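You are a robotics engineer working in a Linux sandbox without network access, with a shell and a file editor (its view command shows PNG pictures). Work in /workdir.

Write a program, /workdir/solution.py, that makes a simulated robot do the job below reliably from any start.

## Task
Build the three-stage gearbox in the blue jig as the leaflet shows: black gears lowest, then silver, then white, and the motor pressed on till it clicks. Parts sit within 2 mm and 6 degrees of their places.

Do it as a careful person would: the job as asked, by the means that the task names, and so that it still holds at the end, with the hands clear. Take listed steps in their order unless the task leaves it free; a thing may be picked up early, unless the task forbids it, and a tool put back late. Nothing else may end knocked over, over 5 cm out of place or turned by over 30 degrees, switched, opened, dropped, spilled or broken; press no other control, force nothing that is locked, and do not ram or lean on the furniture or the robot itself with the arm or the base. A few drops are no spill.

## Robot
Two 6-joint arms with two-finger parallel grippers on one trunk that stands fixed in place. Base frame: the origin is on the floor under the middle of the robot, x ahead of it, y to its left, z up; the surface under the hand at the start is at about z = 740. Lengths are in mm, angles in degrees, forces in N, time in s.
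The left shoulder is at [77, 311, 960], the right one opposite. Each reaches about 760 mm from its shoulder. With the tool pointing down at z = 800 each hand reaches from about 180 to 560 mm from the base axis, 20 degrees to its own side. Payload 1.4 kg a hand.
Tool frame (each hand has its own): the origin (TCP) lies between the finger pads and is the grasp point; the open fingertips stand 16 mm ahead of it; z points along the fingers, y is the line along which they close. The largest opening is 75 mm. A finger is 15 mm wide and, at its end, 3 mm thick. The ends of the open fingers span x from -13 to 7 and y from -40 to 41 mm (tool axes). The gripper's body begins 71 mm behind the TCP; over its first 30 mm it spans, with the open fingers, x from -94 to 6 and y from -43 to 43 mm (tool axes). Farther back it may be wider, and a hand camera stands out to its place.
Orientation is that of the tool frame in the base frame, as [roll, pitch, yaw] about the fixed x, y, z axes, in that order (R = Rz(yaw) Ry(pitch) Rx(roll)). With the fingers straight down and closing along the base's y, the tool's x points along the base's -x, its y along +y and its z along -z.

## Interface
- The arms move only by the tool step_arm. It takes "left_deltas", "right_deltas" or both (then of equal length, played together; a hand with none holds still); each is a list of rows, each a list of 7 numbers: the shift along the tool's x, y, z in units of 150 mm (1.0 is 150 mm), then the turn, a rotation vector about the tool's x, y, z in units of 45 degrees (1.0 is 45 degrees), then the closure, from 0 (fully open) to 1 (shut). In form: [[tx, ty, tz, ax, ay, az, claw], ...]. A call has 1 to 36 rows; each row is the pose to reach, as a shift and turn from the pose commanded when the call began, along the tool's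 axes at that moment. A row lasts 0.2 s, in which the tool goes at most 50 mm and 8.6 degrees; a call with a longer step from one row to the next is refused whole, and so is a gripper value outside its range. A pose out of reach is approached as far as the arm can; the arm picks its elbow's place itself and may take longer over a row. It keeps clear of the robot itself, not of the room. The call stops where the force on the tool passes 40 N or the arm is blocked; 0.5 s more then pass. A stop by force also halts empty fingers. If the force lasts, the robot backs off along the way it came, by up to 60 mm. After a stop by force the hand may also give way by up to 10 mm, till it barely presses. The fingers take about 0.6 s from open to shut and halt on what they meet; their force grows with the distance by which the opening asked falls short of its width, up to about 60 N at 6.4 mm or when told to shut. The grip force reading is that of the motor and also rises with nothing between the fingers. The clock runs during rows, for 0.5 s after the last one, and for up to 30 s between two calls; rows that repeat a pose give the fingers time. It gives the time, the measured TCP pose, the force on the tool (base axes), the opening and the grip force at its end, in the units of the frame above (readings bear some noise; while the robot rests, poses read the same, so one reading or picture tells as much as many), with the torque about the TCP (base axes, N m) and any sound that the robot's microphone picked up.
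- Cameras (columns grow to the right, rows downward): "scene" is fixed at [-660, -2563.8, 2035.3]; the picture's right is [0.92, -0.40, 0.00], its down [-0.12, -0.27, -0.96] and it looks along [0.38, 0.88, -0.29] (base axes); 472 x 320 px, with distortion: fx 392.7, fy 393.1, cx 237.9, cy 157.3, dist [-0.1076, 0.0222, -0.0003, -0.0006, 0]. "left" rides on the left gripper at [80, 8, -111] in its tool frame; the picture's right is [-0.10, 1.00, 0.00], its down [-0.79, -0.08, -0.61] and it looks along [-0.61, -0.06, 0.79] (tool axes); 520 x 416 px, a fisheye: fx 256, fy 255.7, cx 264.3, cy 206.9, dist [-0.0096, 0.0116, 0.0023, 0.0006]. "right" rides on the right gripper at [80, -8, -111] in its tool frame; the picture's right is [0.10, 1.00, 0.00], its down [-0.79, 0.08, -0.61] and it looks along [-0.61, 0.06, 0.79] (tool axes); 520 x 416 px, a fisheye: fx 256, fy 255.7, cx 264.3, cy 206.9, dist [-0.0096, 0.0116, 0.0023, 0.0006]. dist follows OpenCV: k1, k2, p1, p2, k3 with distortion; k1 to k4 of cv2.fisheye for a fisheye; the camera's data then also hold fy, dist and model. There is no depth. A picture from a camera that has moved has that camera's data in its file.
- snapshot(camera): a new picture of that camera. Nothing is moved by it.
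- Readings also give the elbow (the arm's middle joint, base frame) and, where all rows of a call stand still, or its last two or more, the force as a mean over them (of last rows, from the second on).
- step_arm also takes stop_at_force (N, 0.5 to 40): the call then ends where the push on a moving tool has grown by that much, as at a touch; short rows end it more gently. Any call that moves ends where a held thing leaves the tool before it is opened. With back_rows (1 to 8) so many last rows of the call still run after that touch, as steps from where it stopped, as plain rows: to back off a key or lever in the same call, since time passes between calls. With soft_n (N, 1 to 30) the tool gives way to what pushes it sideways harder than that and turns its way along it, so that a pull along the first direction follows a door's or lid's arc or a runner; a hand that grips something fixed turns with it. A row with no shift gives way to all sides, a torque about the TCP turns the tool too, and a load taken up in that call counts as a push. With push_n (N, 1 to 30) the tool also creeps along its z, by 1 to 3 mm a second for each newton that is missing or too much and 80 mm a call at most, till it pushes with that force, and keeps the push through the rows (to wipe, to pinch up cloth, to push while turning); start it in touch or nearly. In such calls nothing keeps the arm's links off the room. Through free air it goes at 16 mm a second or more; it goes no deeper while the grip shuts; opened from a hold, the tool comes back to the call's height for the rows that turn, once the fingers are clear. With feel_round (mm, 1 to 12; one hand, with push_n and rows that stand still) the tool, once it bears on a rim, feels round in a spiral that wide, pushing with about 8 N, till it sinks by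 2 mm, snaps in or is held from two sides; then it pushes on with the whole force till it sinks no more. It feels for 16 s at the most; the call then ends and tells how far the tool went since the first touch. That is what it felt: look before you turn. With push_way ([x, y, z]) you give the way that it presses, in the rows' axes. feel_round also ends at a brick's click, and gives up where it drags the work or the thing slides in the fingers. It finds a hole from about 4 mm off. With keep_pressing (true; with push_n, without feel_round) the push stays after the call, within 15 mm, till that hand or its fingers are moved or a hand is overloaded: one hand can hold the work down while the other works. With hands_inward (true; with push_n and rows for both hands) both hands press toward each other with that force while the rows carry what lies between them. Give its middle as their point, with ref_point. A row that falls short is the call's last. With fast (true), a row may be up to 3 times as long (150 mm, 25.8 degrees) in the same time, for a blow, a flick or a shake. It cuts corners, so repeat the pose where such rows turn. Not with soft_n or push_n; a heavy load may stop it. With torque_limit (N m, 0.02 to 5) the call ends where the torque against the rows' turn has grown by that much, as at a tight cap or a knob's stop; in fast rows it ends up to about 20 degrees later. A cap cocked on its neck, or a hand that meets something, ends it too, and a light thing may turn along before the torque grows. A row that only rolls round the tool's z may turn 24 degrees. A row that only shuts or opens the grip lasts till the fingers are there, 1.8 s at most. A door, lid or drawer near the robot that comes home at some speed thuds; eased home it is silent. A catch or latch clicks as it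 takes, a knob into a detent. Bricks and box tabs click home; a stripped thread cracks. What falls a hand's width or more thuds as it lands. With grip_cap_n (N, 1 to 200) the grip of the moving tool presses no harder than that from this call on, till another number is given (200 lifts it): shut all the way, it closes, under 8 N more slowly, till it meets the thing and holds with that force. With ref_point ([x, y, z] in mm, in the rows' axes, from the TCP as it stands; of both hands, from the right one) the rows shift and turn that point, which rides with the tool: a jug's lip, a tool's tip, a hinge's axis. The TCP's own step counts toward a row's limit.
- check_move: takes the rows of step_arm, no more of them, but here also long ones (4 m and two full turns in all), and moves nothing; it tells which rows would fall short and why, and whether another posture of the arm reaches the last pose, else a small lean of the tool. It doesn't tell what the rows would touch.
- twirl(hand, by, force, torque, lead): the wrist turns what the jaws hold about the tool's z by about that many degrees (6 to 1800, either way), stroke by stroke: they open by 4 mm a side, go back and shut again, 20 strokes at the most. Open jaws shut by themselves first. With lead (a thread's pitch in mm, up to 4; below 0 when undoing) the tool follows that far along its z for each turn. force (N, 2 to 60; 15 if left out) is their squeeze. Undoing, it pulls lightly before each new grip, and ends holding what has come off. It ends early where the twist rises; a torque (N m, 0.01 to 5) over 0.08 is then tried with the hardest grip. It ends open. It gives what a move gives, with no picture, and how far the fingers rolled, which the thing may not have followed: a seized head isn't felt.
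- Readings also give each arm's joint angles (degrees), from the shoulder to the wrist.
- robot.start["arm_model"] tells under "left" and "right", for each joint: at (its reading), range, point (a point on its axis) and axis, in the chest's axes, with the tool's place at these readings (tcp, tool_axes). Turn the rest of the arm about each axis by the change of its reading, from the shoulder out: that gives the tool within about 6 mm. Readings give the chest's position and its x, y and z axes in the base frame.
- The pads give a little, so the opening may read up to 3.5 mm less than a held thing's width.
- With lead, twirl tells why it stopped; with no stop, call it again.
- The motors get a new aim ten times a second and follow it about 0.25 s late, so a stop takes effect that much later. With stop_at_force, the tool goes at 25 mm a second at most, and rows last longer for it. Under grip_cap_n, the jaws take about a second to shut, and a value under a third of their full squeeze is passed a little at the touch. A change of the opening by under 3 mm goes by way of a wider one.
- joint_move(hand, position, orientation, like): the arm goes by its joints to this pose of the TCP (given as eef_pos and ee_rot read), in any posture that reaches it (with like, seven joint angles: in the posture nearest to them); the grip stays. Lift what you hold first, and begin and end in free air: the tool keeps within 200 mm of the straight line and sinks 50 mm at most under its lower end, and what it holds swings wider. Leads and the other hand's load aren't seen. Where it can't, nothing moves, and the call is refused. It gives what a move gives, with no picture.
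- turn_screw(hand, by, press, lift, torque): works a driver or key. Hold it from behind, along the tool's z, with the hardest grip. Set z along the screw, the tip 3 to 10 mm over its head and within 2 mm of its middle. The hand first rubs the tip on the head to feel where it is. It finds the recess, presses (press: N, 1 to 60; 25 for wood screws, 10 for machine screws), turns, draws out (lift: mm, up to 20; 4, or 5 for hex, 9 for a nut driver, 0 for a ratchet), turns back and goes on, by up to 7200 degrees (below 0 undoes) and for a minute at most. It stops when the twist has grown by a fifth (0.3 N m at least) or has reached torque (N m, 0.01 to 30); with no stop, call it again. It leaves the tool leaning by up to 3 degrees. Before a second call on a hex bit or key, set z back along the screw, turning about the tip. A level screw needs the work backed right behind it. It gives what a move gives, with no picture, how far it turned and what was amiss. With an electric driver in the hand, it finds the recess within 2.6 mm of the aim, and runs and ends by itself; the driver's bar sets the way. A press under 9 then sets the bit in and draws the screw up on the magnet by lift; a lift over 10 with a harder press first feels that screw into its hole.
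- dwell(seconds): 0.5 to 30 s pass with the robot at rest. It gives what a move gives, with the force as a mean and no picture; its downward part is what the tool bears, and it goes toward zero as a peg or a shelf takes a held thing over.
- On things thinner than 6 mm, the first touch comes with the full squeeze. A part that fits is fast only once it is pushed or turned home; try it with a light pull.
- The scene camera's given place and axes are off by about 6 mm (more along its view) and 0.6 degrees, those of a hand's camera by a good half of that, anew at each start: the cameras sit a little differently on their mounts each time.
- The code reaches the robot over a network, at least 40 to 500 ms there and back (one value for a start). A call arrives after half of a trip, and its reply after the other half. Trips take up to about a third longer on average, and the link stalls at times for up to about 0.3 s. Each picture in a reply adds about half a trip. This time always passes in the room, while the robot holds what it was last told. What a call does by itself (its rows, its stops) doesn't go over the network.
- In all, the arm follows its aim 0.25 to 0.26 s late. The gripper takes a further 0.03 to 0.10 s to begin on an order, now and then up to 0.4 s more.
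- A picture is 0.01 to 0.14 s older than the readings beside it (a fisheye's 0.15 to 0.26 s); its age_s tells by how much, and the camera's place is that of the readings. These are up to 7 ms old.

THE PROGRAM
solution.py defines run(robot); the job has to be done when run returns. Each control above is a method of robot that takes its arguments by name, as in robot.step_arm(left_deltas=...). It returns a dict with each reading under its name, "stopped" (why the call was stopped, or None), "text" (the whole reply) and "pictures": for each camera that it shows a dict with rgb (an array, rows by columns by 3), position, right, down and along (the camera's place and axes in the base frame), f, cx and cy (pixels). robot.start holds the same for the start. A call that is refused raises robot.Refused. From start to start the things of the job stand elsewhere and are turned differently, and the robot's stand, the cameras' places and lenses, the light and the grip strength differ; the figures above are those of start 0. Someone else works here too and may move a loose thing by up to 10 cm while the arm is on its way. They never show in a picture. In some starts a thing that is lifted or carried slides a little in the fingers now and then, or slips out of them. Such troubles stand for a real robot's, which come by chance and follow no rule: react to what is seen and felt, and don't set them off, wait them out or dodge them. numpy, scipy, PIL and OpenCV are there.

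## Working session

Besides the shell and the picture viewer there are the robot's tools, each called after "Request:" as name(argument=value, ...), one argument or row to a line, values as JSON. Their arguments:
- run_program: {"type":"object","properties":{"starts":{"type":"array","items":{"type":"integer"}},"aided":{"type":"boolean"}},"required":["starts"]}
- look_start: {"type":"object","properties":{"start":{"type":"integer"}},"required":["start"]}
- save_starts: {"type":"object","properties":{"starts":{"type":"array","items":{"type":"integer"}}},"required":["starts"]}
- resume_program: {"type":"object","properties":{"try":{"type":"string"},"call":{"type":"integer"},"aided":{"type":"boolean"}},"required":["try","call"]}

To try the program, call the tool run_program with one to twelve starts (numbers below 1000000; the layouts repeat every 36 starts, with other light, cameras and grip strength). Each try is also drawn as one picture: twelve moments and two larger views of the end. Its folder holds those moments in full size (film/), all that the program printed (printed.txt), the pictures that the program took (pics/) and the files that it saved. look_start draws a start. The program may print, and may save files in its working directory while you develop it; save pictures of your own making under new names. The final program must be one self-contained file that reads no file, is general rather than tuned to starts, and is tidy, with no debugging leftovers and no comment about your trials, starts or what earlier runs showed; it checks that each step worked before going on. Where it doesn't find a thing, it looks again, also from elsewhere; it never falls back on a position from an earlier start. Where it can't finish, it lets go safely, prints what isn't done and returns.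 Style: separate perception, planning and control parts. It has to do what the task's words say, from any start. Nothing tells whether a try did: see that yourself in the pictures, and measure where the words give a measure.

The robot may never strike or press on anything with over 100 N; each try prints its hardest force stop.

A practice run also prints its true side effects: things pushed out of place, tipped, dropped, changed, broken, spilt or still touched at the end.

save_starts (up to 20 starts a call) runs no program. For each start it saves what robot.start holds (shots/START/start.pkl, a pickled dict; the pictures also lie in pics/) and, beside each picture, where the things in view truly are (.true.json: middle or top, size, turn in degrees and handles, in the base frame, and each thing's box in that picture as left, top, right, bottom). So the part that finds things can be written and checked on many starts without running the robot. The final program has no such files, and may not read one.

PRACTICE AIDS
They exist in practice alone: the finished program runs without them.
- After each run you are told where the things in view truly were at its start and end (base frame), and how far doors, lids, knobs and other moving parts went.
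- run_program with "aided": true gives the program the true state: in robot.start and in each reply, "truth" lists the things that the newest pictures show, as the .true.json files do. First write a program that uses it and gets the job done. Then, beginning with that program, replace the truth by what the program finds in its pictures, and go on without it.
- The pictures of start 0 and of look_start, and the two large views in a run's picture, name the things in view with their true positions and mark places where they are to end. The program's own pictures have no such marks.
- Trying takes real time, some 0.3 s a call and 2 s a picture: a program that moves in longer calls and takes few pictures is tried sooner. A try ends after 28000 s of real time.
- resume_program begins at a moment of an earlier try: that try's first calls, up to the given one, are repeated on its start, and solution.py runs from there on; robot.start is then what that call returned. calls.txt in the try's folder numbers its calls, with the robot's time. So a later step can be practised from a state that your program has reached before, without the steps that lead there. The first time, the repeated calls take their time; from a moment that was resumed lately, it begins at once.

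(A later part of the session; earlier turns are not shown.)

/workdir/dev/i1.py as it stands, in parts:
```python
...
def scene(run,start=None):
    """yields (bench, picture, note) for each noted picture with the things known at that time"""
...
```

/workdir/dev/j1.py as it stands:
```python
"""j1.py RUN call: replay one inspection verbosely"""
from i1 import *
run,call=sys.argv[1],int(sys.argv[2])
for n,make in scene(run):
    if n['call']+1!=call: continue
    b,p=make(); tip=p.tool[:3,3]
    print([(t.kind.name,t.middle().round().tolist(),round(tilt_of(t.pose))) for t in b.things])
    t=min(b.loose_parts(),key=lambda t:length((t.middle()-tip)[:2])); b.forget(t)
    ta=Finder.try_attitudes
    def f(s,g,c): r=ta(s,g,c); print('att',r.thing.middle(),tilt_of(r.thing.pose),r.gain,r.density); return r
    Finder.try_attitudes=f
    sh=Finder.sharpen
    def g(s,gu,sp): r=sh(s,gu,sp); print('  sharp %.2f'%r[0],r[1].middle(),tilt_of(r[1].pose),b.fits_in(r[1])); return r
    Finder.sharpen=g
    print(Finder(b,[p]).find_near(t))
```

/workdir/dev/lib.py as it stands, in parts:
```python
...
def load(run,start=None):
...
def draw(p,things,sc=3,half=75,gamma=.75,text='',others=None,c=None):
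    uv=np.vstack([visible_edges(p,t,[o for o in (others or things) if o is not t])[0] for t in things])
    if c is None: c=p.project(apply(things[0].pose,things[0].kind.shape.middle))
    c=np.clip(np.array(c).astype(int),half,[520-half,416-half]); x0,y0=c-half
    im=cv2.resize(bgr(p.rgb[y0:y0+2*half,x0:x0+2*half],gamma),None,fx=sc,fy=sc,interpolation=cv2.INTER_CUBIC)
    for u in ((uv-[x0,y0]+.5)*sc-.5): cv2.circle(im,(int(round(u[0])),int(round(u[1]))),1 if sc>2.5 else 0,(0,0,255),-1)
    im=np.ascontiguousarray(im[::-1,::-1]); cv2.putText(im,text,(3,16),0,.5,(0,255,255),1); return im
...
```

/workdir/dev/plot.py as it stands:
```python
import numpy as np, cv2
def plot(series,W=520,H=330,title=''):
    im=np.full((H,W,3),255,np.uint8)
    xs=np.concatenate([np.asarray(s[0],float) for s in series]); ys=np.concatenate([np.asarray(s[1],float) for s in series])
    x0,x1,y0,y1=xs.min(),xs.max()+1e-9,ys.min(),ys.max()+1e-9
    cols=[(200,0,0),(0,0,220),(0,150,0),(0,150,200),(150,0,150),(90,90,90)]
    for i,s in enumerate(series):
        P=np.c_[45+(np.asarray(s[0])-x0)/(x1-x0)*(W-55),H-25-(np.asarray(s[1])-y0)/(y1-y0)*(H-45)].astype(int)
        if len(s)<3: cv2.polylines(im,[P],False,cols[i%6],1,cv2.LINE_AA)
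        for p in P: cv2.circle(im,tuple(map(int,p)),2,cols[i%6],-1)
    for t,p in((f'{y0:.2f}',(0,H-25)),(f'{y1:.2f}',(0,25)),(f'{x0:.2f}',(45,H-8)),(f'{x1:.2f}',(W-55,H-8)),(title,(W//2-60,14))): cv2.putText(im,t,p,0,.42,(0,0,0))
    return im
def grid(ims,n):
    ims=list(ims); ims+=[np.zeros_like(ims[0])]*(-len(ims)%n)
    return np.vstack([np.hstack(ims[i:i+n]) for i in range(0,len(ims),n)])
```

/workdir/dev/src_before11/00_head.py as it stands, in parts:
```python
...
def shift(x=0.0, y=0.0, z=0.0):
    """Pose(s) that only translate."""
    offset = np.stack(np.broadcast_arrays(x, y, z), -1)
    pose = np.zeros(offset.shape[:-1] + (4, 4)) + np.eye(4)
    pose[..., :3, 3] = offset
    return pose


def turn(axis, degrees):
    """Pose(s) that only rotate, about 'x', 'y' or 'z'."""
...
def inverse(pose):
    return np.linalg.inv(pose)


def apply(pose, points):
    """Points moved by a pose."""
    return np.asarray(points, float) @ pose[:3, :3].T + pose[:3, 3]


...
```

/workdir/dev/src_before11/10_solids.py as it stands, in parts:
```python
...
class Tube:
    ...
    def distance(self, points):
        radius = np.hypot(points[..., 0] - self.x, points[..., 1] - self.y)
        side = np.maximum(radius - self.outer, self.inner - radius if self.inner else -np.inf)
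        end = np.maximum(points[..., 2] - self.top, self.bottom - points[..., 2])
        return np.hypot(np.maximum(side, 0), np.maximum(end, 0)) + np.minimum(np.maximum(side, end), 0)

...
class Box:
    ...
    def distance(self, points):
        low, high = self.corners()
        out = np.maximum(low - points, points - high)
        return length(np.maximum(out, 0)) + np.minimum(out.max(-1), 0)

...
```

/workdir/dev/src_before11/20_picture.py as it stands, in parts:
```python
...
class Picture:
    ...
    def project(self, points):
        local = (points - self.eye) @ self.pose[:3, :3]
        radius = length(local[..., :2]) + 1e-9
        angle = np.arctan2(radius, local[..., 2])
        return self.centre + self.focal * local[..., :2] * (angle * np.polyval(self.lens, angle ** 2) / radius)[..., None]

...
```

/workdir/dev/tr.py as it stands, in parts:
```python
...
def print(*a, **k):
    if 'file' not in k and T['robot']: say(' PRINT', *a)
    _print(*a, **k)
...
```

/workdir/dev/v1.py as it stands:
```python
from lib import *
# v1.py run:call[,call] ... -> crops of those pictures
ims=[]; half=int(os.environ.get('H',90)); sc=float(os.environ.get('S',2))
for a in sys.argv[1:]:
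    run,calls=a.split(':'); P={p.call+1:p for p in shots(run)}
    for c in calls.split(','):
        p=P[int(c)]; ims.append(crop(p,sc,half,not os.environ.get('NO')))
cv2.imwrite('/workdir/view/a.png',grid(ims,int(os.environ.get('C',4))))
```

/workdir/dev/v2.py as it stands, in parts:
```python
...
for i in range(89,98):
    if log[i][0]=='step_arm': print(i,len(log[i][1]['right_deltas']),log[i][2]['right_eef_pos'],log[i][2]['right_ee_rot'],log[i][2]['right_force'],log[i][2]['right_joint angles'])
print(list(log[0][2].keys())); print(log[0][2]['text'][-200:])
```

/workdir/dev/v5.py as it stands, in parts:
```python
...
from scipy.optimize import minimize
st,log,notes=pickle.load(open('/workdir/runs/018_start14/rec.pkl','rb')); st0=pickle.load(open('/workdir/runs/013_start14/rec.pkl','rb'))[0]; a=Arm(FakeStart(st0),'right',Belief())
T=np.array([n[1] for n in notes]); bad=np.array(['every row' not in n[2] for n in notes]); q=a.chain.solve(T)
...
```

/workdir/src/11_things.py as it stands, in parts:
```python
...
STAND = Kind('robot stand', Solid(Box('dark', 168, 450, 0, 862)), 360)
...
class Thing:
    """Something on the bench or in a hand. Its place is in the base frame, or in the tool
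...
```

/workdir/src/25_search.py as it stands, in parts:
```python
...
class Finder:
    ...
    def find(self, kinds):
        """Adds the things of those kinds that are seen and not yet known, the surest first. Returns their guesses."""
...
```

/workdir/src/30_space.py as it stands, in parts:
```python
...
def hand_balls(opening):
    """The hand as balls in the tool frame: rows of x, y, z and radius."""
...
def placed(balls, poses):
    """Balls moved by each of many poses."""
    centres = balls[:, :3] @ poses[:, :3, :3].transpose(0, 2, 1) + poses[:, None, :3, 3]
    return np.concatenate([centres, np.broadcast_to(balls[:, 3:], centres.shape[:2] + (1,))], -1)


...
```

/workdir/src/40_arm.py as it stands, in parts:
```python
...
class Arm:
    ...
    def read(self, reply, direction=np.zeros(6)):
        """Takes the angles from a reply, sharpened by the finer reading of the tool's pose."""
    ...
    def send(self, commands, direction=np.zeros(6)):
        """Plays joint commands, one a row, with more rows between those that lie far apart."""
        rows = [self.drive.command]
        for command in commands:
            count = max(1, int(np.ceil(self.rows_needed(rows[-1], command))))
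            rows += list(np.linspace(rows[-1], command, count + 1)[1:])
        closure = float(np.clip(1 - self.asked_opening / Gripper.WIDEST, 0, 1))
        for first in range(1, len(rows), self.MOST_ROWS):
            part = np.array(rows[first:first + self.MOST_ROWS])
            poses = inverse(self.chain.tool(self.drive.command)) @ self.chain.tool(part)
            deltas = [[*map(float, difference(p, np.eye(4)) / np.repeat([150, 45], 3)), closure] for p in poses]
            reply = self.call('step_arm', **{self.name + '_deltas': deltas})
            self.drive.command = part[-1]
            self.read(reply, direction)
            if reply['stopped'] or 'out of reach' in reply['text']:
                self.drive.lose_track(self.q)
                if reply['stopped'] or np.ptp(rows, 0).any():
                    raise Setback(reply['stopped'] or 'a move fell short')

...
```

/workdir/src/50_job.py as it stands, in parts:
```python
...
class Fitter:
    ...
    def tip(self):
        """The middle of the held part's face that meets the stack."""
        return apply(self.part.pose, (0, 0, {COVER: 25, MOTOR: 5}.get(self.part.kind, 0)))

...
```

View /workdir/start0/pics/000_scene.png

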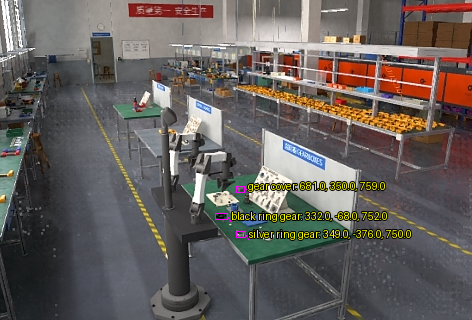

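```bash
cd /workdir/dev; python3 - <<'E'
from lib import *
import re
st,log,notes=pickle.load(open('/workdir/runs/018_start14/rec.pkl','rb'))
S=[Thing(STAND,np.eye(4))]
T=np.array([n[1] for n in notes]); txt=[n[2] for n in notes]
bad=np.array(['body' in t for t in txt]); print(bad.sum(), sum('short' in t for t in txt))
for op in (75,29):
    up=lambda B: STAND.shape.distance(B[...,:3].reshape(-1,3)).reshape(B.shape[:2])-B[...,3]
    g=up(placed(hand_balls(op),T)).min(1)
    print(op,'ok gaps',np.sort(g[~bad])[:12].round(), 'bad gaps',np.sort(g[bad])[-12:].round())
for pos,rot in (([193.8, -53.6, 816.6],[179.1, -22.6, -140.0]),([197.5, -57.7, 825.4],[179.6, -16.3, -141.3]),([199.6, -59.1, 817.7],[179.6, -22.9, -141.1])):
    P=shift(*pos)@turn('z',rot[2])@turn('y',rot[1])@turn('x',rot[0])
    for op in (75,29):
        B=placed(hand_balls(op),P[None]); g=up(B)[0]; print(op,g.min().round(1),hand_balls(op)[g.argmin()].round(),B[0,g.argmin()].round())
print([t[t.find('would'):][:150] for t,b in zip(txt,bad) if b][:4])
st,log,notes=load('033_start127')
for i in range(320,327): 
    l=log[i]
    if l[0]=='step_arm': print(i+1,l[2]['right_eef_pos'],l[2]['right_ee_rot'],l[2]['right_gripper_width'])
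E
```

```text
71 71
75 ok gaps [-16. -15. -14. -14. -12. -11. -10. -10.  -9.  -9.  -9.  -8.] bad gaps [-17. -16. -16. -13. -12. -11.  -9.  -9.  -9.  -8.  -8.  -3.]
29 ok gaps [-10.  -8.  -8.  -7.  -7.  -6.  -4.  -3.  -2.  -1.   0.   1.] bad gaps [-9. -9. -8. -7. -7. -4. -3. -3. -3. -2. -0.  1.]
75 -9.6 [ 6. 40. 16.  1.] [159. -30. 805.   1.]
29 5.0 [ 6. 17. 16.  1.] [174. -48. 805.   1.]
75 -4.4 [ 6. 40. 16.  1.] [164. -33. 813.   1.]
29 10.0 [ 6. 17. 16.  1.] [179. -51. 812.   1.]
75 -3.5 [ 6. 40. 16.  1.] [165. -35. 806.   1.]
29 10.9 [ 6. 17. 16.  1.] [180. -53. 806.   1.]
["would fall short: row 1 (row 1: the arm would meet the robot's body; short by 35.0 mm and 26.0 degrees; no clear posture reaches the last pose from he", "would fall short: row 1 (row 1: the arm would meet the robot's body; short by 35.0 mm and 15.0 degrees; no clear posture reaches the last pose from he", "would fall short: row 1 (row 1: the arm would meet the robot's body; short by 22.0 mm and 13.0 degrees; no clear posture reaches the last pose from he", "would fall short: row 1 (row 1: the arm would meet the robot's body; short by 78.0 mm and 30.0 degrees; no clear posture reaches the last pose from he"]
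321 [198.6, -61.3, 817.2] [179.0, 0.8, -153.2] 0.0
322 [202.0, -55.8, 783.8] [178.1, 2.5, -153.3] 0.0
323 [195.6, -65.4, 768.1] [179.8, -0.8, -153.3] 0.0
324 [195.0, -106.4, 766.5] [179.2, 0.7, -152.7] 0.0
325 [196.9, -105.4, 817.4] [179.0, 1.2, -152.7] 0.0
326 [197.1, -105.3, 817.4] [179.0, 1.2, -152.8] 75.1
327 [209.0, -63.3, 923.3] [-179.7, 5.2, -124.1] 75.1
```

```bash
cd /workdir/dev; python3 j1.py 033_start127 319 | tail -n +2| cut -c1-200;  H=40 S=4.5 python3 v1.py 033_start127:319,576; grep -n "inspect planet.*TRUE bl \[19" ../runs/033_start127/trace.txt | cut -c1-150
```

```text
att [195.49 -72.78 744.7 ] 0.0 934.4841 2.8928103
  sharp 0.31 [195.49 -72.78 744.7 ] 0.0 True
None
180: 319      see inspect planet 0.53/1  [195.9 -82.4 748.2] yaw 82.4 tilt 89.4 TRUE bl [195.0, -73.0] z740 yaw -54 tilt 0
205: 402      see inspect planet 0.52/1  [195.7 -81.5 748.2] yaw 90.8 tilt 89.5 TRUE bl [195.0, -73.0] z740 yaw -54 tilt 0
272: 642      see inspect planet 0.78/5  [261.9 221.1 740. ] yaw 0.0 tilt 0.0 TRUE bl [195.0, -73.0] z740 yaw -54 tilt 0
281: 693      see inspect planet 0.33/0 BAD [195.2 -73.7 740. ] yaw 0.0 tilt 0.0 TRUE bl [195.0, -73.0] z740 yaw -54 tilt 0
```

View /workdir/view/a.png

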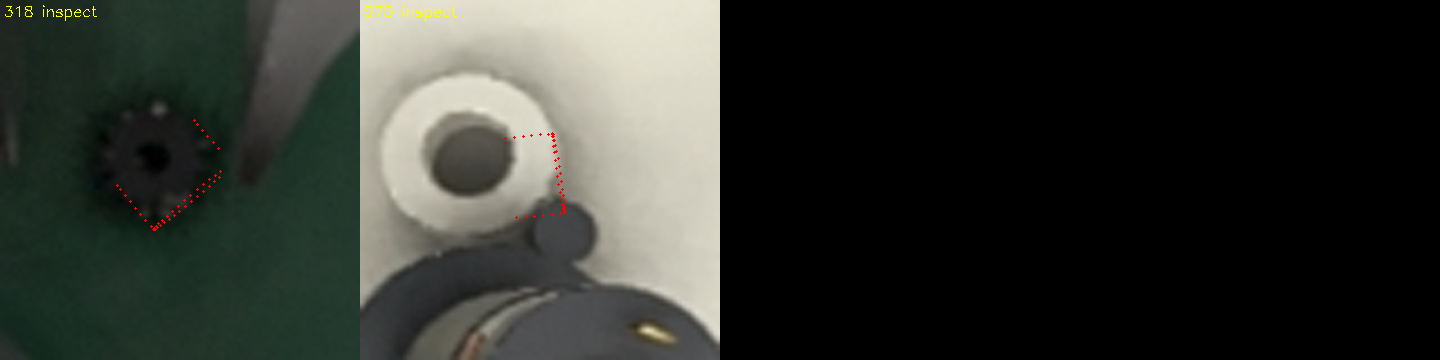

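```bash
cd /workdir; grep -n "PRINT" runs/033_start122/trace.txt | cut -c1-120; awk '/== STEP 14/,0' runs/033_start122/trace.txt | grep -v "see [a-z_]* \(jig\|cover\|silver ring\)" | cut -c1-170 | head -60
```

```text
445: 504  PRINT The white planet 1 is tried again: the fingers do not get down to the floor.
462: 525  PRINT The white planet 1 is tried again: the fingers do not get down to the floor.
553: 613  PRINT The white planet 3 is tried again: the fingers do not get down to the floor.
570: 636  PRINT The white planet 3 is tried again: the fingers do not get down to the floor.
587: 658  PRINT The white planet 3 is tried again: the fingers do not get down to the floor.
604: 680  PRINT The white planet 3 is tried again: the fingers do not get down to the floor.
704: 783  PRINT The gearbox is built.
705: 784  PRINT calls 784 pics 146 real 1824 cpu 79
 491 == STEP 14 white planet 1 clock 803 cpu 50 []
 491   plan planet 1.04 [ 390.1 -329.7  744. ] yaw 0.0 tilt 0.0 right pitch 15 cost 2.5  
 494      see inspect planet 0.87/0  [ 390.2 -326.7  744. ] yaw 0.0 tilt 0.0 TRUE wh [389.0, -326.0] z744 yaw 1 tilt 0
 494   plan planet 1.36 [ 390.2 -326.7  744. ] yaw 0.0 tilt 0.0 right pitch 15 cost 2.7  
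 495      settle 1.06 in 0 [ 1.16  0.92  2.29  0.03 -0.28  0.16] [ 1.16  0.92  2.29  0.03 -0.28  0.16]
 497      see pick planet 0.86/10  [ 390.5 -326.   743.9] yaw 0.0 tilt 0.0 TRUE wh [389.0, -326.0] z744 yaw 1 tilt 0
 498      settle 0.43 in 1 [ 1.93  2.06  0.98  0.04 -0.36  0.24] [ 0.93  0.19  1.28 -0.93 -0.06  1.44]
 499     dip 12.6 -> 2.4 [ 395.09 -325.44  767.87] lack -0.10
 500     dip 7.0 -> -0.3 [ 395.18 -325.35  768.13] lack -0.10
 501     dip 7.0 -> 0.0 [ 395.33 -325.51  768.11] lack -0.10
 502     dip 10.0 -> 0.4 [ 395.42 -325.5   767.69] lack -0.10
 503     dip 14.0 -> 0.6 [ 395.45 -325.02  767.11] lack -0.10
 504     dip 18.0 -> 0.5 [ 395.62 -325.24  766.62] lack -0.10
 504  PRINT The white planet 1 is tried again: the fingers do not get down to the floor.
 504  RECOVER {'regrip': True} False
 505     grip 29.0 -> 28.4 [ 395.62 -325.24  766.62]
 509   plan planet 1.08 [ 389.4 -324.2  744. ] yaw 0.0 tilt 0.0 right pitch 15 cost 3.2  
 512      see inspect planet 0.72/2  [ 390.6 -326.   744. ] yaw 0.0 tilt 0.0 TRUE wh [389.0, -326.0] z744 yaw 1 tilt 0
 512   plan planet 1.11 [ 390.6 -326.   744. ] yaw 0.0 tilt 0.0 right pitch 15 cost 3.6  
 515      see inspect planet 0.85/1  [ 389.9 -327.7  744. ] yaw -0.0 tilt 0.0 TRUE wh [389.0, -326.0] z744 yaw 1 tilt 0
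 515   plan planet 1.08 [ 389.9 -327.7  744. ] yaw -0.0 tilt 0.0 right pitch 15 cost 3.3  
 516      settle 0.33 in 0 [ 1.45 -0.14  2.21 -0.09 -0.22 -0.24] [ 1.45 -0.14  2.21 -0.09 -0.22 -0.24]
 518      see pick planet 0.83/1  [ 390.2 -327.7  744. ] yaw -0.0 tilt 0.0 TRUE wh [389.0, -326.0] z744 yaw 1 tilt 0
 519      settle 0.50 in 1 [ 2.45 -0.25  1.51 -0.13 -0.39 -0.24] [ 0.84 -0.42  1.57 -0.08  0.04 -1.83]
 520     dip 12.3 -> 2.2 [ 394.85 -329.85  767.94] lack -0.10
 521     dip 7.0 -> -0.1 [ 394.93 -330.16  768.06] lack -0.10
 522     dip 7.0 -> -0.1 [ 394.9  -330.24  768.11] lack -0.10
 523     dip 10.0 -> 0.3 [ 394.91 -330.24  767.79] lack -0.10
 524     dip 14.0 -> 0.5 [ 395.25 -330.    767.32] lack -0.10
 525     dip 18.0 -> 0.6 [ 395.51 -330.18  766.69] lack -0.10
 525  PRINT The white planet 1 is tried again: the fingers do not get down to the floor.
 525  RECOVER {'regrip': True} False
 526     grip 29.0 -> 28.5 [ 395.51 -330.18  766.69]
 530   plan planet 1.09 [ 389.4 -324.2  744. ] yaw 0.0 tilt 0.0 right pitch 17 cost 7.1  
 533      see inspect planet 1.00/1  [ 390.4 -325.9  744. ] yaw 0.0 tilt 0.0 TRUE wh [389.0, -326.0] z744 yaw 1 tilt 0
 533   plan planet 1.04 [ 390.4 -325.9  744. ] yaw 0.0 tilt 0.0 right pitch 17 cost 5.4  
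 536      see inspect planet 0.65/1  [ 390.5 -325.6  744. ] yaw -0.0 tilt 0.0 TRUE wh [389.0, -326.0] z744 yaw 1 tilt 0
 536   plan planet 1.15 [ 541.4 -234.5  740. ] yaw 0.0 tilt 0.0 right pitch 15 cost 0.7  
 539      see inspect planet 0.62/0  [ 542.6 -233.9  740. ] yaw -0.0 tilt 0.0 TRUE wh [541.0, -235.0] z740 yaw 7 tilt 0
 539   plan planet 1.24 [ 542.6 -233.9  740. ] yaw -0.0 tilt 0.0 right pitch 15 cost 0.7  
 542      see inspect planet 0.73/3  [ 541.8 -235.3  740. ] yaw -0.0 tilt 0.0 TRUE wh [541.0, -235.0] z740 yaw 7 tilt 0
 542   plan planet 1.18 [ 541.8 -235.3  740. ] yaw -0.0 tilt 0.0 right pitch 15 cost 0.7  
 543      settle 1.07 in 0 [-1.08  0.15 -0.05  0.08 -0.02 -0.2 ] [-1.08  0.15 -0.05  0.08 -0.02 -0.2 ]
 545      see pick planet 0.63/2  [ 541.7 -235.5  740.1] yaw -0.0 tilt 0.0 TRUE wh [541.0, -235.0] z740 yaw 7 tilt 0
 545      settle 0.33 in 0 [-0.56  0.05 -0.58  0.1  -0.15 -0.22] [-0.56  0.05 -0.58  0.1  -0.15 -0.22]
 546     dip 14.5 -> 11.5 [ 540.28 -235.52  756.92] lack -0.10
 547     dip 7.0 -> 0.6 [ 540.12 -235.43  756.35] lack -0.10
 547     floor -0.6
 548     grip 8.5 -> 14.2 [ 540.22 -235.43  756.68]
 548     take planet tips -0.1
 552      see insert carrier 0.57/2  [ 476.  -151.5  819.5] yaw -1.7 tilt 0.0 TRUE pl [475.0, -151.0] z820 yaw 148 tilt 0
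 552      held planet 0.78/5 0.96  [ 1.8  0.7  0.5 -0.   0.1 -0. ] [ 492.5 -145.6  854. ] yaw 0.5 tilt 0.3 TRUE wh [490.0, -146.0] z855 yaw 14 tilt 4
 552    hover 9.5 [0. 0.] 0 q [20. 39. 62. 63. -0. -3.]
 554      settle 0.29 in 1 [-0.44  0.71  1.35  0.11 -0.1  -0.03] [ 0.34 -0.02  1.62 -0.07 -0.29  1.1 ]
 556      see hover carrier 0.63/1  [ 476.  -151.6  819.5] yaw -1.8 tilt 0.0 TRUE pl [475.0, -151.0] z820 yaw 148 tilt 0
 556      held planet 0.83/1 0.93  [-0.  -0.   0.2 -0.   0.1 -0. ] [ 492.7 -151.5  846.2] yaw -2.8 tilt 0.3 TRUE wh [490.0, -152.0] z847 yaw 11 tilt 2
 556      settle 0.44 in 0 [ 0.29 -0.28  1.28 -0.05 -0.4   1.04] [ 0.29 -0.28  1.28 -0.05 -0.4   1.04]
 557     dip 7.7 -> 6.3 [ 0.51 -0.34 -5.82 -0.02 -0.62  0.96] lack -0.10
 558      settle 0.56 in 1 [ 0.68  1.59 -1.25  0.   -0.63  2.91] [-0.19 -0.3  -1.38 -0.4  -0.43  4.31]
 559     grip 21.0 -> 20.7 [ 489.   -151.15  856.03]
```

```bash
cd /workdir/dev; grep -n "see pick planet.*389.0, -326\|plan planet.*\[ 3[89].\.. -32" ../runs/033_start122/trace.txt | cut -c1-130 | tail -12; cat > j2.py <<'E'
"""j2.py RUN calls: crops with the known things near the hand drawn"""
from i1 import *
run=sys.argv[1]; calls=list(map(int,sys.argv[2].split(','))); ims=[]
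for n,make in scene(run):
    if n['call']+1 in calls:
        b,p=make(); tip=apply(p.tool,[0,0,30]); ts=sorted(b.things,key=lambda t:t.kind.shape.distance(apply(inverse(t.pose),tip[None]))[0])[:3]
        ims.append(draw(p,ts,float(os.environ.get('S',2)),int(os.environ.get('H',90)),text=str(n['call']+1),c=p.project(tip)))
cv2.imwrite('/workdir/view/a.png',grid(ims,4))
E
python3 j2.py 033_start122 494,497,518,606,629,651,673,695; cat ../src/20_picture.py
```

```text
545: 605      see pick planet 0.53/2  [ 390.1 -325.6  744. ] yaw -0.0 tilt 0.0 TRUE wh [389.0, -326.0] z744 yaw 1 tilt 0
556: 618   plan planet 1.16 [ 389.9 -323.5  744. ] yaw 0.0 tilt 0.0 right pitch 10 cost 5.2  
558: 621   plan planet 1.15 [ 390.6 -324.8  744. ] yaw 0.0 tilt 0.0 right pitch 17 cost 4.7  
560: 624   plan planet 1.46 [ 388.8 -325.   744. ] yaw -0.0 tilt 0.0 right pitch 10 cost 4.9  
573: 641   plan planet 1.39 [ 390.2 -325.2  744. ] yaw 0.0 tilt 0.0 right pitch 17 cost 7.8  
575: 644   plan planet 1.10 [ 390.9 -327.   744. ] yaw 0.0 tilt 0.0 right pitch 8 cost 4.3  
577: 647   plan planet 1.02 [ 389.9 -327.   744. ] yaw -0.0 tilt 0.0 right pitch 8 cost 5.4  
590: 663   plan planet 1.07 [ 390.5 -323.6  744. ] yaw 0.0 tilt 0.0 right pitch 17 cost 10.7  
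592: 666   plan planet 1.08 [ 391.3 -325.5  744. ] yaw -0.0 tilt 0.0 right pitch 8 cost 2.9  
607: 685   plan planet 1.01 [ 390.7 -324.3  744. ] yaw 0.0 tilt 0.0 right pitch 17 cost 16.6  
609: 688   plan planet 1.12 [ 392.2 -326.   744. ] yaw -0.0 tilt 0.0 right pitch 8 cost 2.0  
611: 691   plan planet 1.06 [ 390.4 -326.4  744. ] yaw -0.0 tilt 0.0 right pitch 17 cost 6.1  


# ================================================================ perception

class Picture:
    """A picture of a hand camera, with the state of its arm."""

    def __init__(self, data, sensor, opening):
        self.rgb = data['rgb']
        self.focal = np.array([data['f'], data['fy']])
        self.centre = np.array([data['cx'], data['cy']])
        self.lens = np.r_[np.array(data['dist'])[3::-1], 1]
        self.sensor, self.q, self.play, self.opening = sensor, sensor.q, sensor.play, opening
        red, green, blue = cv2.split(np.float32(self.rgb))
        self.contrast = np.dstack([green - (red + blue) / 2, 0.6 * (blue - red), 0.117 * (red + green + blue)])
        self.place()

    @staticmethod
    def stated_pose(data):
        pose = shift(*data['position'])
        u, _, v = np.linalg.svd(np.array([data['right'], data['down'], data['along']]).T)
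        pose[:3, :3] = u @ v
        return pose

    def place(self):
        """Takes the camera's pose from the arm's present calibration."""
        self.tool = self.sensor.tool(self.q, self.play)
        self.pose = self.tool @ self.sensor.true_mount()
        self.eye = self.pose[:3, 3]

    def project(self, points):
        local = (points - self.eye) @ self.pose[:3, :3]
        radius = length(local[..., :2]) + 1e-9
        angle = np.arctan2(radius, local[..., 2])
        return self.centre + self.focal * local[..., :2] * (angle * np.polyval(self.lens, angle ** 2) / radius)[..., None]

    def rays(self, pixels):
        flat = (pixels - self.centre) / self.focal
        angle = radius = length(flat) + 1e-9
        for _ in range(4):
            angle = radius / np.polyval(self.lens, angle ** 2)
        return np.concatenate([flat * (np.sin(angle) / radius)[..., None], np.cos(angle)[..., None]], -1) @ self.pose[:3, :3].T

    def at_height(self, pixels, z):
        """The points at a height that the pixels show."""
        rays = self.rays(pixels)
        return self.eye + rays * ((z - self.eye[2]) / np.minimum(rays[..., 2], -1e-3))[..., None]

    def shows(self, points, margin=1.5):
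        """Whether points lie in the picture and are not hidden by the hand."""
        pixels = self.project(points)
        inside = ((pixels > 3) & (pixels < np.array(self.rgb.shape[1::-1]) - 4)).all(1) & (length(pixels - self.centre) < 270)
        to_tool = inverse(self.tool)
        eye = apply(to_tool, self.eye)
        return inside & (Gripper.hides(eye, apply(to_tool, points) - eye, self.opening, margin) > 1)

    def cast(self, thing, rays, shrink=0.0):
        """How far along each ray a thing is met, and on which of its pieces."""
        return thing.kind.shape.cast(apply(inverse(thing.pose), self.eye), rays @ thing.pose[:3, :3], shrink)

    def pixel_size(self, point):
        return length(point - self.eye) / self.focal[0]
```

View /workdir/view/a.png

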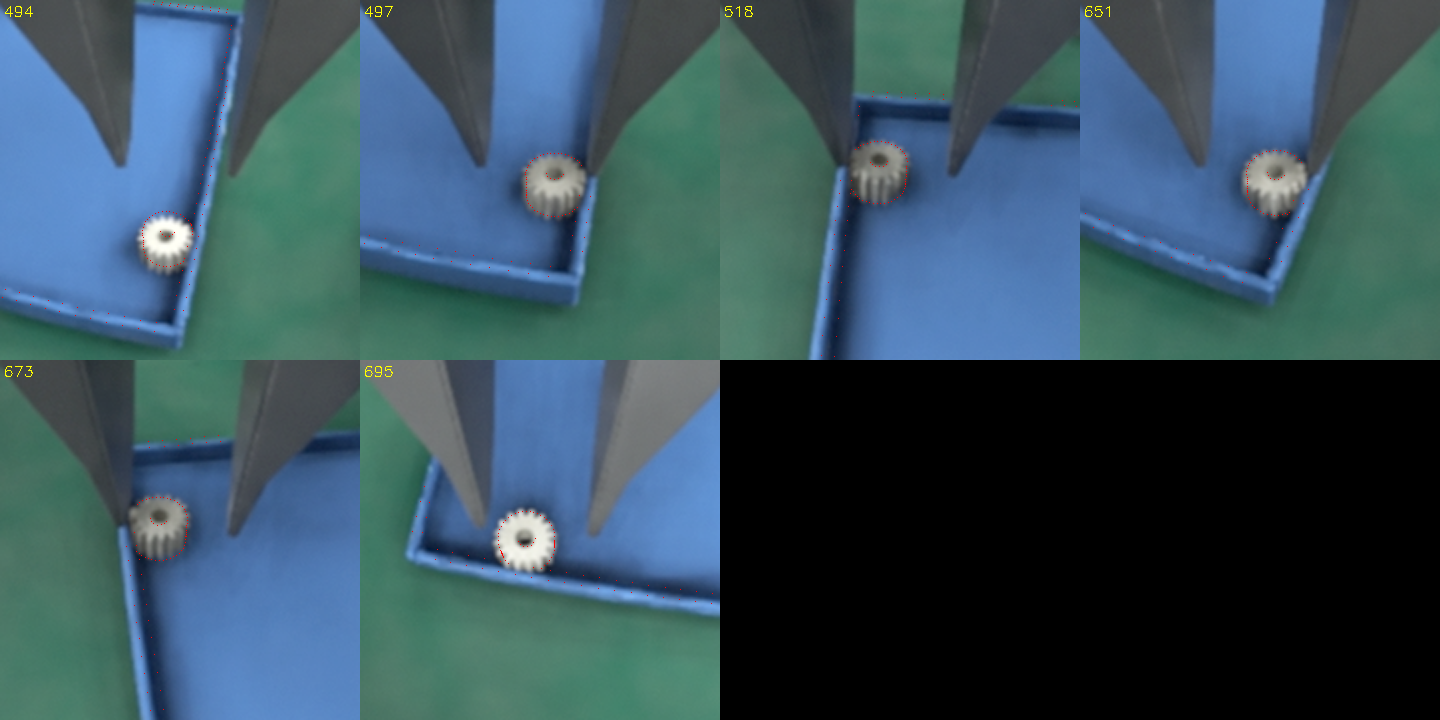

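```bash
cd /workdir; python3 - <<'E'
import glob,re,collections,numpy as np
G=collections.defaultdict(list); S=collections.defaultdict(list)
for f in sorted(glob.glob('runs/0[23][0-9]_*/trace.txt')):
    if int(f[5:8])<29: continue
    L=open(f).read().split('\n')
    for a,b in zip(L,L[1:]):
        m=re.search(r'grip [\d.]+ -> ([\d.]+)',a); k=re.search(r'take (.*) tips',b)
        if m and k: G[k[1]].append(float(m[1]))
    for l in L:
        m=re.search(r'see (pick|inspect) (.*?) (\d\.\d\d)/(\S+) (BAD)? *\[ *(\S+) +(\S+) +(\S+) *\].*tilt (\S+) TRUE (..) \[(\S+), (\S+)\]',l)
        if m and np.hypot(float(m[6])-float(m[11]),float(m[7])-float(m[12]))<6 and float(m[9])<5: S[m[1],m[2],m[10] if m[2]=='planet' else ''].append(float(m[3]))
for k,v in G.items(): v=np.sort(v); print(k,len(v),v[:4],np.median(v),v[-5:])
for k,v in sorted(S.items()): v=np.sort(v); print(k,len(v),v[:6],np.median(v))
E
cd dev; cat s4.py
```

```text
planet 183 [13.  13.1 13.1 13.1] 13.6 [14.1 14.2 14.4 14.7 16.8]
cover 21 [56.5 56.6 56.6 56.6] 56.8 [56.9 57.  57.  57.2 57.3]
bearing 21 [24.  24.2 24.2 24.2] 24.5 [24.6 24.6 24.7 24.8 24.8]
spindle 20 [41.1 41.3 41.3 41.3] 41.7 [41.8 41.8 41.9 41.9 41.9]
black ring 17 [56.7 56.8 56.8 56.9] 57.0 [57.1 57.1 57.2 57.5 57.5]
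carrier 34 [41.  41.1 41.1 41.2] 41.5 [41.8 41.8 41.8 41.8 41.9]
silver ring 18 [56.7 56.7 56.8 56.8] 56.9 [57.  57.1 57.1 57.2 57.3]
white ring 16 [56.1 56.2 56.3 56.4] 56.55 [56.7 56.7 56.8 56.9 56.9]
motor 15 [36.9 37.  37.  37. ] 37.3 [37.4 37.4 37.4 37.4 37.7]
('inspect', 'bearing', '') 21 [0.69 0.71 0.77 0.8  0.8  0.82] 0.86
('inspect', 'black ring', '') 21 [0.42 0.43 0.5  0.51 0.68 0.7 ] 0.74
('inspect', 'carrier', '') 34 [0.71 0.71 0.72 0.73 0.74 0.75] 0.78
('inspect', 'cover', '') 17 [0.73 0.83 0.84 0.85 0.86 0.89] 0.91
('inspect', 'motor', '') 10 [0.63 0.68 0.69 0.71 0.76 0.8 ] 0.78
('inspect', 'planet', 'bl') 76 [0.33 0.65 0.66 0.67 0.67 0.67] 0.79
('inspect', 'planet', 'si') 150 [0.67 0.67 0.69 0.7  0.71 0.71] 0.82
('inspect', 'planet', 'wh') 130 [0.54 0.54 0.55 0.58 0.59 0.6 ] 0.77
('inspect', 'silver ring', '') 17 [0.79 0.8  0.84 0.84 0.88 0.9 ] 0.93
('inspect', 'spindle', '') 20 [0.64 0.66 0.69 0.7  0.74 0.74] 0.775
('inspect', 'white ring', '') 14 [0.81 0.82 0.92 0.92 0.92 0.93] 0.93
('pick', 'bearing', '') 21 [0.45 0.8  0.85 0.87 0.88 0.9 ] 0.92
('pick', 'black ring', '') 17 [0.42 0.63 0.69 0.7  0.71 0.74] 0.74
('pick', 'carrier', '') 34 [0.   0.64 0.64 0.66 0.68 0.69] 0.75
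('pick', 'cover', '') 17 [0.57 0.77 0.78 0.78 0.83 0.84] 0.87
('pick', 'motor', '') 11 [0.53 0.54 0.63 0.64 0.71 0.76] 0.76
('pick', 'planet', 'bl') 69 [0.28 0.54 0.58 0.58 0.59 0.6 ] 0.73
('pick', 'planet', 'si') 68 [0.42 0.61 0.62 0.63 0.64 0.65] 0.775
('pick', 'planet', 'wh') 61 [0.51 0.51 0.53 0.53 0.55 0.55] 0.7
('pick', 'silver ring', '') 18 [0.72 0.76 0.81 0.82 0.84 0.85] 0.87
('pick', 'spindle', '') 20 [0.64 0.65 0.65 0.67 0.69 0.7 ] 0.74
('pick', 'white ring', '') 14 [0.81 0.86 0.87 0.87 0.9  0.9 ] 0.9
"""first jump of each uniquely identifiable loose thing, before it is near the jig"""
import pickle,sys,glob,numpy as np
for run in sorted(glob.glob('/workdir/runs/0[23]*_start*')):
    if run.split('/')[-1][:3] not in sys.argv[1:]: continue
    try: st,log,notes=pickle.load(open(run+'/rec.pkl','rb'))
    except Exception: continue
    known=[]; out=[]; n=0
    for i,l in enumerate(log):
        if l[0]!='snapshot' or not isinstance(l[2],dict): continue
        n+=1
        T=[t for t in l[2].get('truth') or []]
        for t in T:
            c=np.array(t['centre']); same=[k for k in known if k['name']==t['name']]
            cnt=3 if 'planet gear' in t['name'] else 2 if 'carrier' in t['name'] else 1
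            if any(np.linalg.norm(c-k['c'])<12 and abs(k['tilt']-t['tilt'])<10 for k in same): continue
            if len(same)<cnt: known.append(dict(name=t['name'],c=c,tilt=t['tilt'])); continue
            known.append(dict(name=t['name'],c=c,tilt=t['tilt']))
            if c[2]<775 and t['foot_top_z'][0]<750:
                k=min(same,key=lambda k:np.linalg.norm(c-k['c']))
                if np.linalg.norm(c-k['c'])<130: out.append('%d %s d%.0f z%.0f>%.0f t%.0f>%.0f'%(i,t['name'][:9],np.linalg.norm((c-k['c'])[:2]),k['c'][2],c[2],k['tilt'],t['tilt']))
    print(run.split('/')[-1],len(log),'; '.join(out[:5]))
```

```bash
cd /workdir; sed -n 1,144p src/10_solids.py
```

```text
# ================================================================ models

def clip_rays(planes, eye, rays):
    """Where rays from the eye enter and leave the convex body normal . point <= offset."""
    along = planes[:, :3] @ rays.T
    along[abs(along) < 1e-9] = 1e-9
    at = (planes[:, 3] - planes[:, :3] @ eye)[:, None] / along
    return np.where(along < 0, at, 0).max(0), np.where(along > 0, at, np.inf).min(0)


def box_planes(low, high):
    return np.c_[np.vstack([-np.eye(3), np.eye(3)]), np.r_[-np.asarray(low), high]]


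@dataclass
class Tube:
    """An upright hollow cylinder. Its faint edges, named as in outline(), are not looked for.
    A crease is that stretch of an upper rim where both faces are seen."""
    material: str
    inner: float
    outer: float
    bottom: float
    top: float
    x: float = 0.0
    y: float = 0.0
    faint: tuple = ()

    def cast(self, eye, rays, shrink=0.0):
        """How far along each ray it is met; infinite for a miss."""
        origin = eye[:2] - (self.x, self.y)
        a, b = rays[:, 0] ** 2 + rays[:, 1] ** 2 + 1e-12, rays[:, :2] @ origin

        def crossings(radius):
            root = np.sqrt(np.maximum(b * b - a * (origin @ origin - radius ** 2), 0))
            return (-b - root) / a, (-b + root) / a

        rise = np.where(abs(rays[:, 2]) < 1e-9, 1e-9, rays[:, 2])
        low, high = (self.bottom + shrink - eye[2]) / rise, (self.top - shrink - eye[2]) / rise
        enter, leave = crossings(self.outer - shrink)
        enter = np.maximum(np.maximum(enter, np.minimum(low, high)), 0)
        leave = np.minimum(leave, np.maximum(low, high))
        if self.inner:
            first, last = crossings(self.inner + shrink)
            enter = np.where((enter > first) & (enter < last), last, enter)
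        return np.where(enter < leave, enter, np.inf)

    def distance(self, points):
        radius = np.hypot(points[..., 0] - self.x, points[..., 1] - self.y)
        side = np.maximum(radius - self.outer, self.inner - radius if self.inner else -np.inf)
        end = np.maximum(points[..., 2] - self.top, self.bottom - points[..., 2])
        return np.hypot(np.maximum(side, 0), np.maximum(end, 0)) + np.minimum(np.maximum(side, end), 0)

    def rims(self):
        """Points round both of its ends."""
        circle = turn('z', np.linspace(0, 360, 4 + int(self.outer), endpoint=False))[:, :3, 0] * self.outer
        return np.vstack([circle + (self.x, self.y, z) for z in (self.bottom, self.top)])

    def outline(self, eye, step):
        """Points on the rims and flanks, their tangents, and the points moved off the end faces."""
        for name, radius, z, beyond in (('top', self.outer, self.top, .3), ('foot', self.outer, self.bottom, -.3),
                                        ('mouth', self.inner, self.top, .3), ('floor', self.inner, self.bottom, -.3)):
            if radius and name not in self.faint:
                angle = np.linspace(0, 2 * np.pi, max(8, int(2 * np.pi * radius / step)), endpoint=False)
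                facing = (eye[0] - self.x) * np.cos(angle) + (eye[1] - self.y) * np.sin(angle) > radius
                if 'crease' in self.faint and z == self.top:
                    angle = angle[facing == (name == 'mouth')]
                c, s = np.cos(angle), np.sin(angle)
                points = np.c_[self.x + radius * c, self.y + radius * s, np.full(len(c), z)]
                yield points, np.c_[-s, c, 0 * c], points + (0, 0, -beyond)
        away = np.hypot(eye[0] - self.x, eye[1] - self.y)
        z = np.arange(self.bottom + step / 2, self.top - step / 4, step)
        if away > self.outer and 'flank' not in self.faint:
            for side in (-1, 1):
                angle = np.arctan2(eye[1] - self.y, eye[0] - self.x) + side * np.arccos(self.outer / away)
                points = np.c_[0 * z + self.x + self.outer * np.cos(angle), 0 * z + self.y + self.outer * np.sin(angle), z]
                yield points, np.c_[0 * z, 0 * z, 0 * z + 1], points


@dataclass
class Box:
    """An upright block, with the methods of Tube."""
    material: str
    half_x: float
    half_y: float
    bottom: float
    top: float
    x: float = 0.0
    y: float = 0.0
    faint: tuple = ()

    def corners(self):
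        return (np.array([self.x - self.half_x, self.y - self.half_y, self.bottom]),
                np.array([self.x + self.half_x, self.y + self.half_y, self.top]))

    def cast(self, eye, rays, shrink=0.0):
        low, high = self.corners()
        enter, leave = clip_rays(box_planes(low + shrink, high - shrink), eye, rays)
        return np.where(enter < leave, enter, np.inf)

    def distance(self, points):
        low, high = self.corners()
        out = np.maximum(low - points, points - high)
        return length(np.maximum(out, 0)) + np.minimum(out.max(-1), 0)

    def rims(self):
        low, high = self.corners()
        return np.array(list(itertools.product(*np.linspace(low[:2], high[:2], 5).T, (self.bottom, self.top))))

    def outline(self, eye, step):
        low, high = self.corners()
        for name, z, beyond in (('top', self.top, .3), ('foot', self.bottom, -.3)):
            for axis, side in itertools.product((0, 1), (low, high)):
                if name not in self.faint:
                    along = np.arange(low[axis] + 4, high[axis] - 4, 1.5 * step)
                    points = np.tile([*side[:2], z], (len(along), 1))
                    points[:, axis] = along
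                    yield points, np.tile(np.eye(3)[axis], (len(along), 1)), points + (0, 0, -beyond)


class Solid:
    """A rigid shape made of tubes and boxes, standing on z = 0."""

    def __init__(self, *pieces):
        self.pieces = pieces
        self.rims = np.vstack([p.rims() for p in pieces])
        self.height, self.radius = self.rims[:, 2].max(), length(self.rims[:, :2]).max()
        self.middle = np.array([0, 0, self.height / 2])
        self.extent = np.hypot(self.radius, self.height / 2)

    def cast(self, eye, rays, shrink=0.0):
        """How far along each ray the shape is met, and on which piece."""
        hits = np.array([p.cast(eye, rays, shrink) for p in self.pieces])
        return hits.min(0), hits.argmin(0)

    def distance(self, points):
        return np.min([p.distance(points) for p in self.pieces], 0)

    def outline(self, eye, step):
        """Points and tangents of the edges that are seen from the eye."""
        points, tangents, probes = map(np.vstack, zip(*(e for p in self.pieces for e in p.outline(eye, step))))
        seen = (self.distance(probes) > -0.1) & (self.cast(eye, points - eye, 0.12)[0] > 1)
        return points[seen], tangents[seen]
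```

```bash
cd /workdir; grep -n "planet.*TRUE .. .*tilt \(8[0-9]\|9[0-9]\)$" runs/0[23]*/trace.txt | grep "see\|GONE" | cut -c1-190 | head -40
```

```text
(no output)
```

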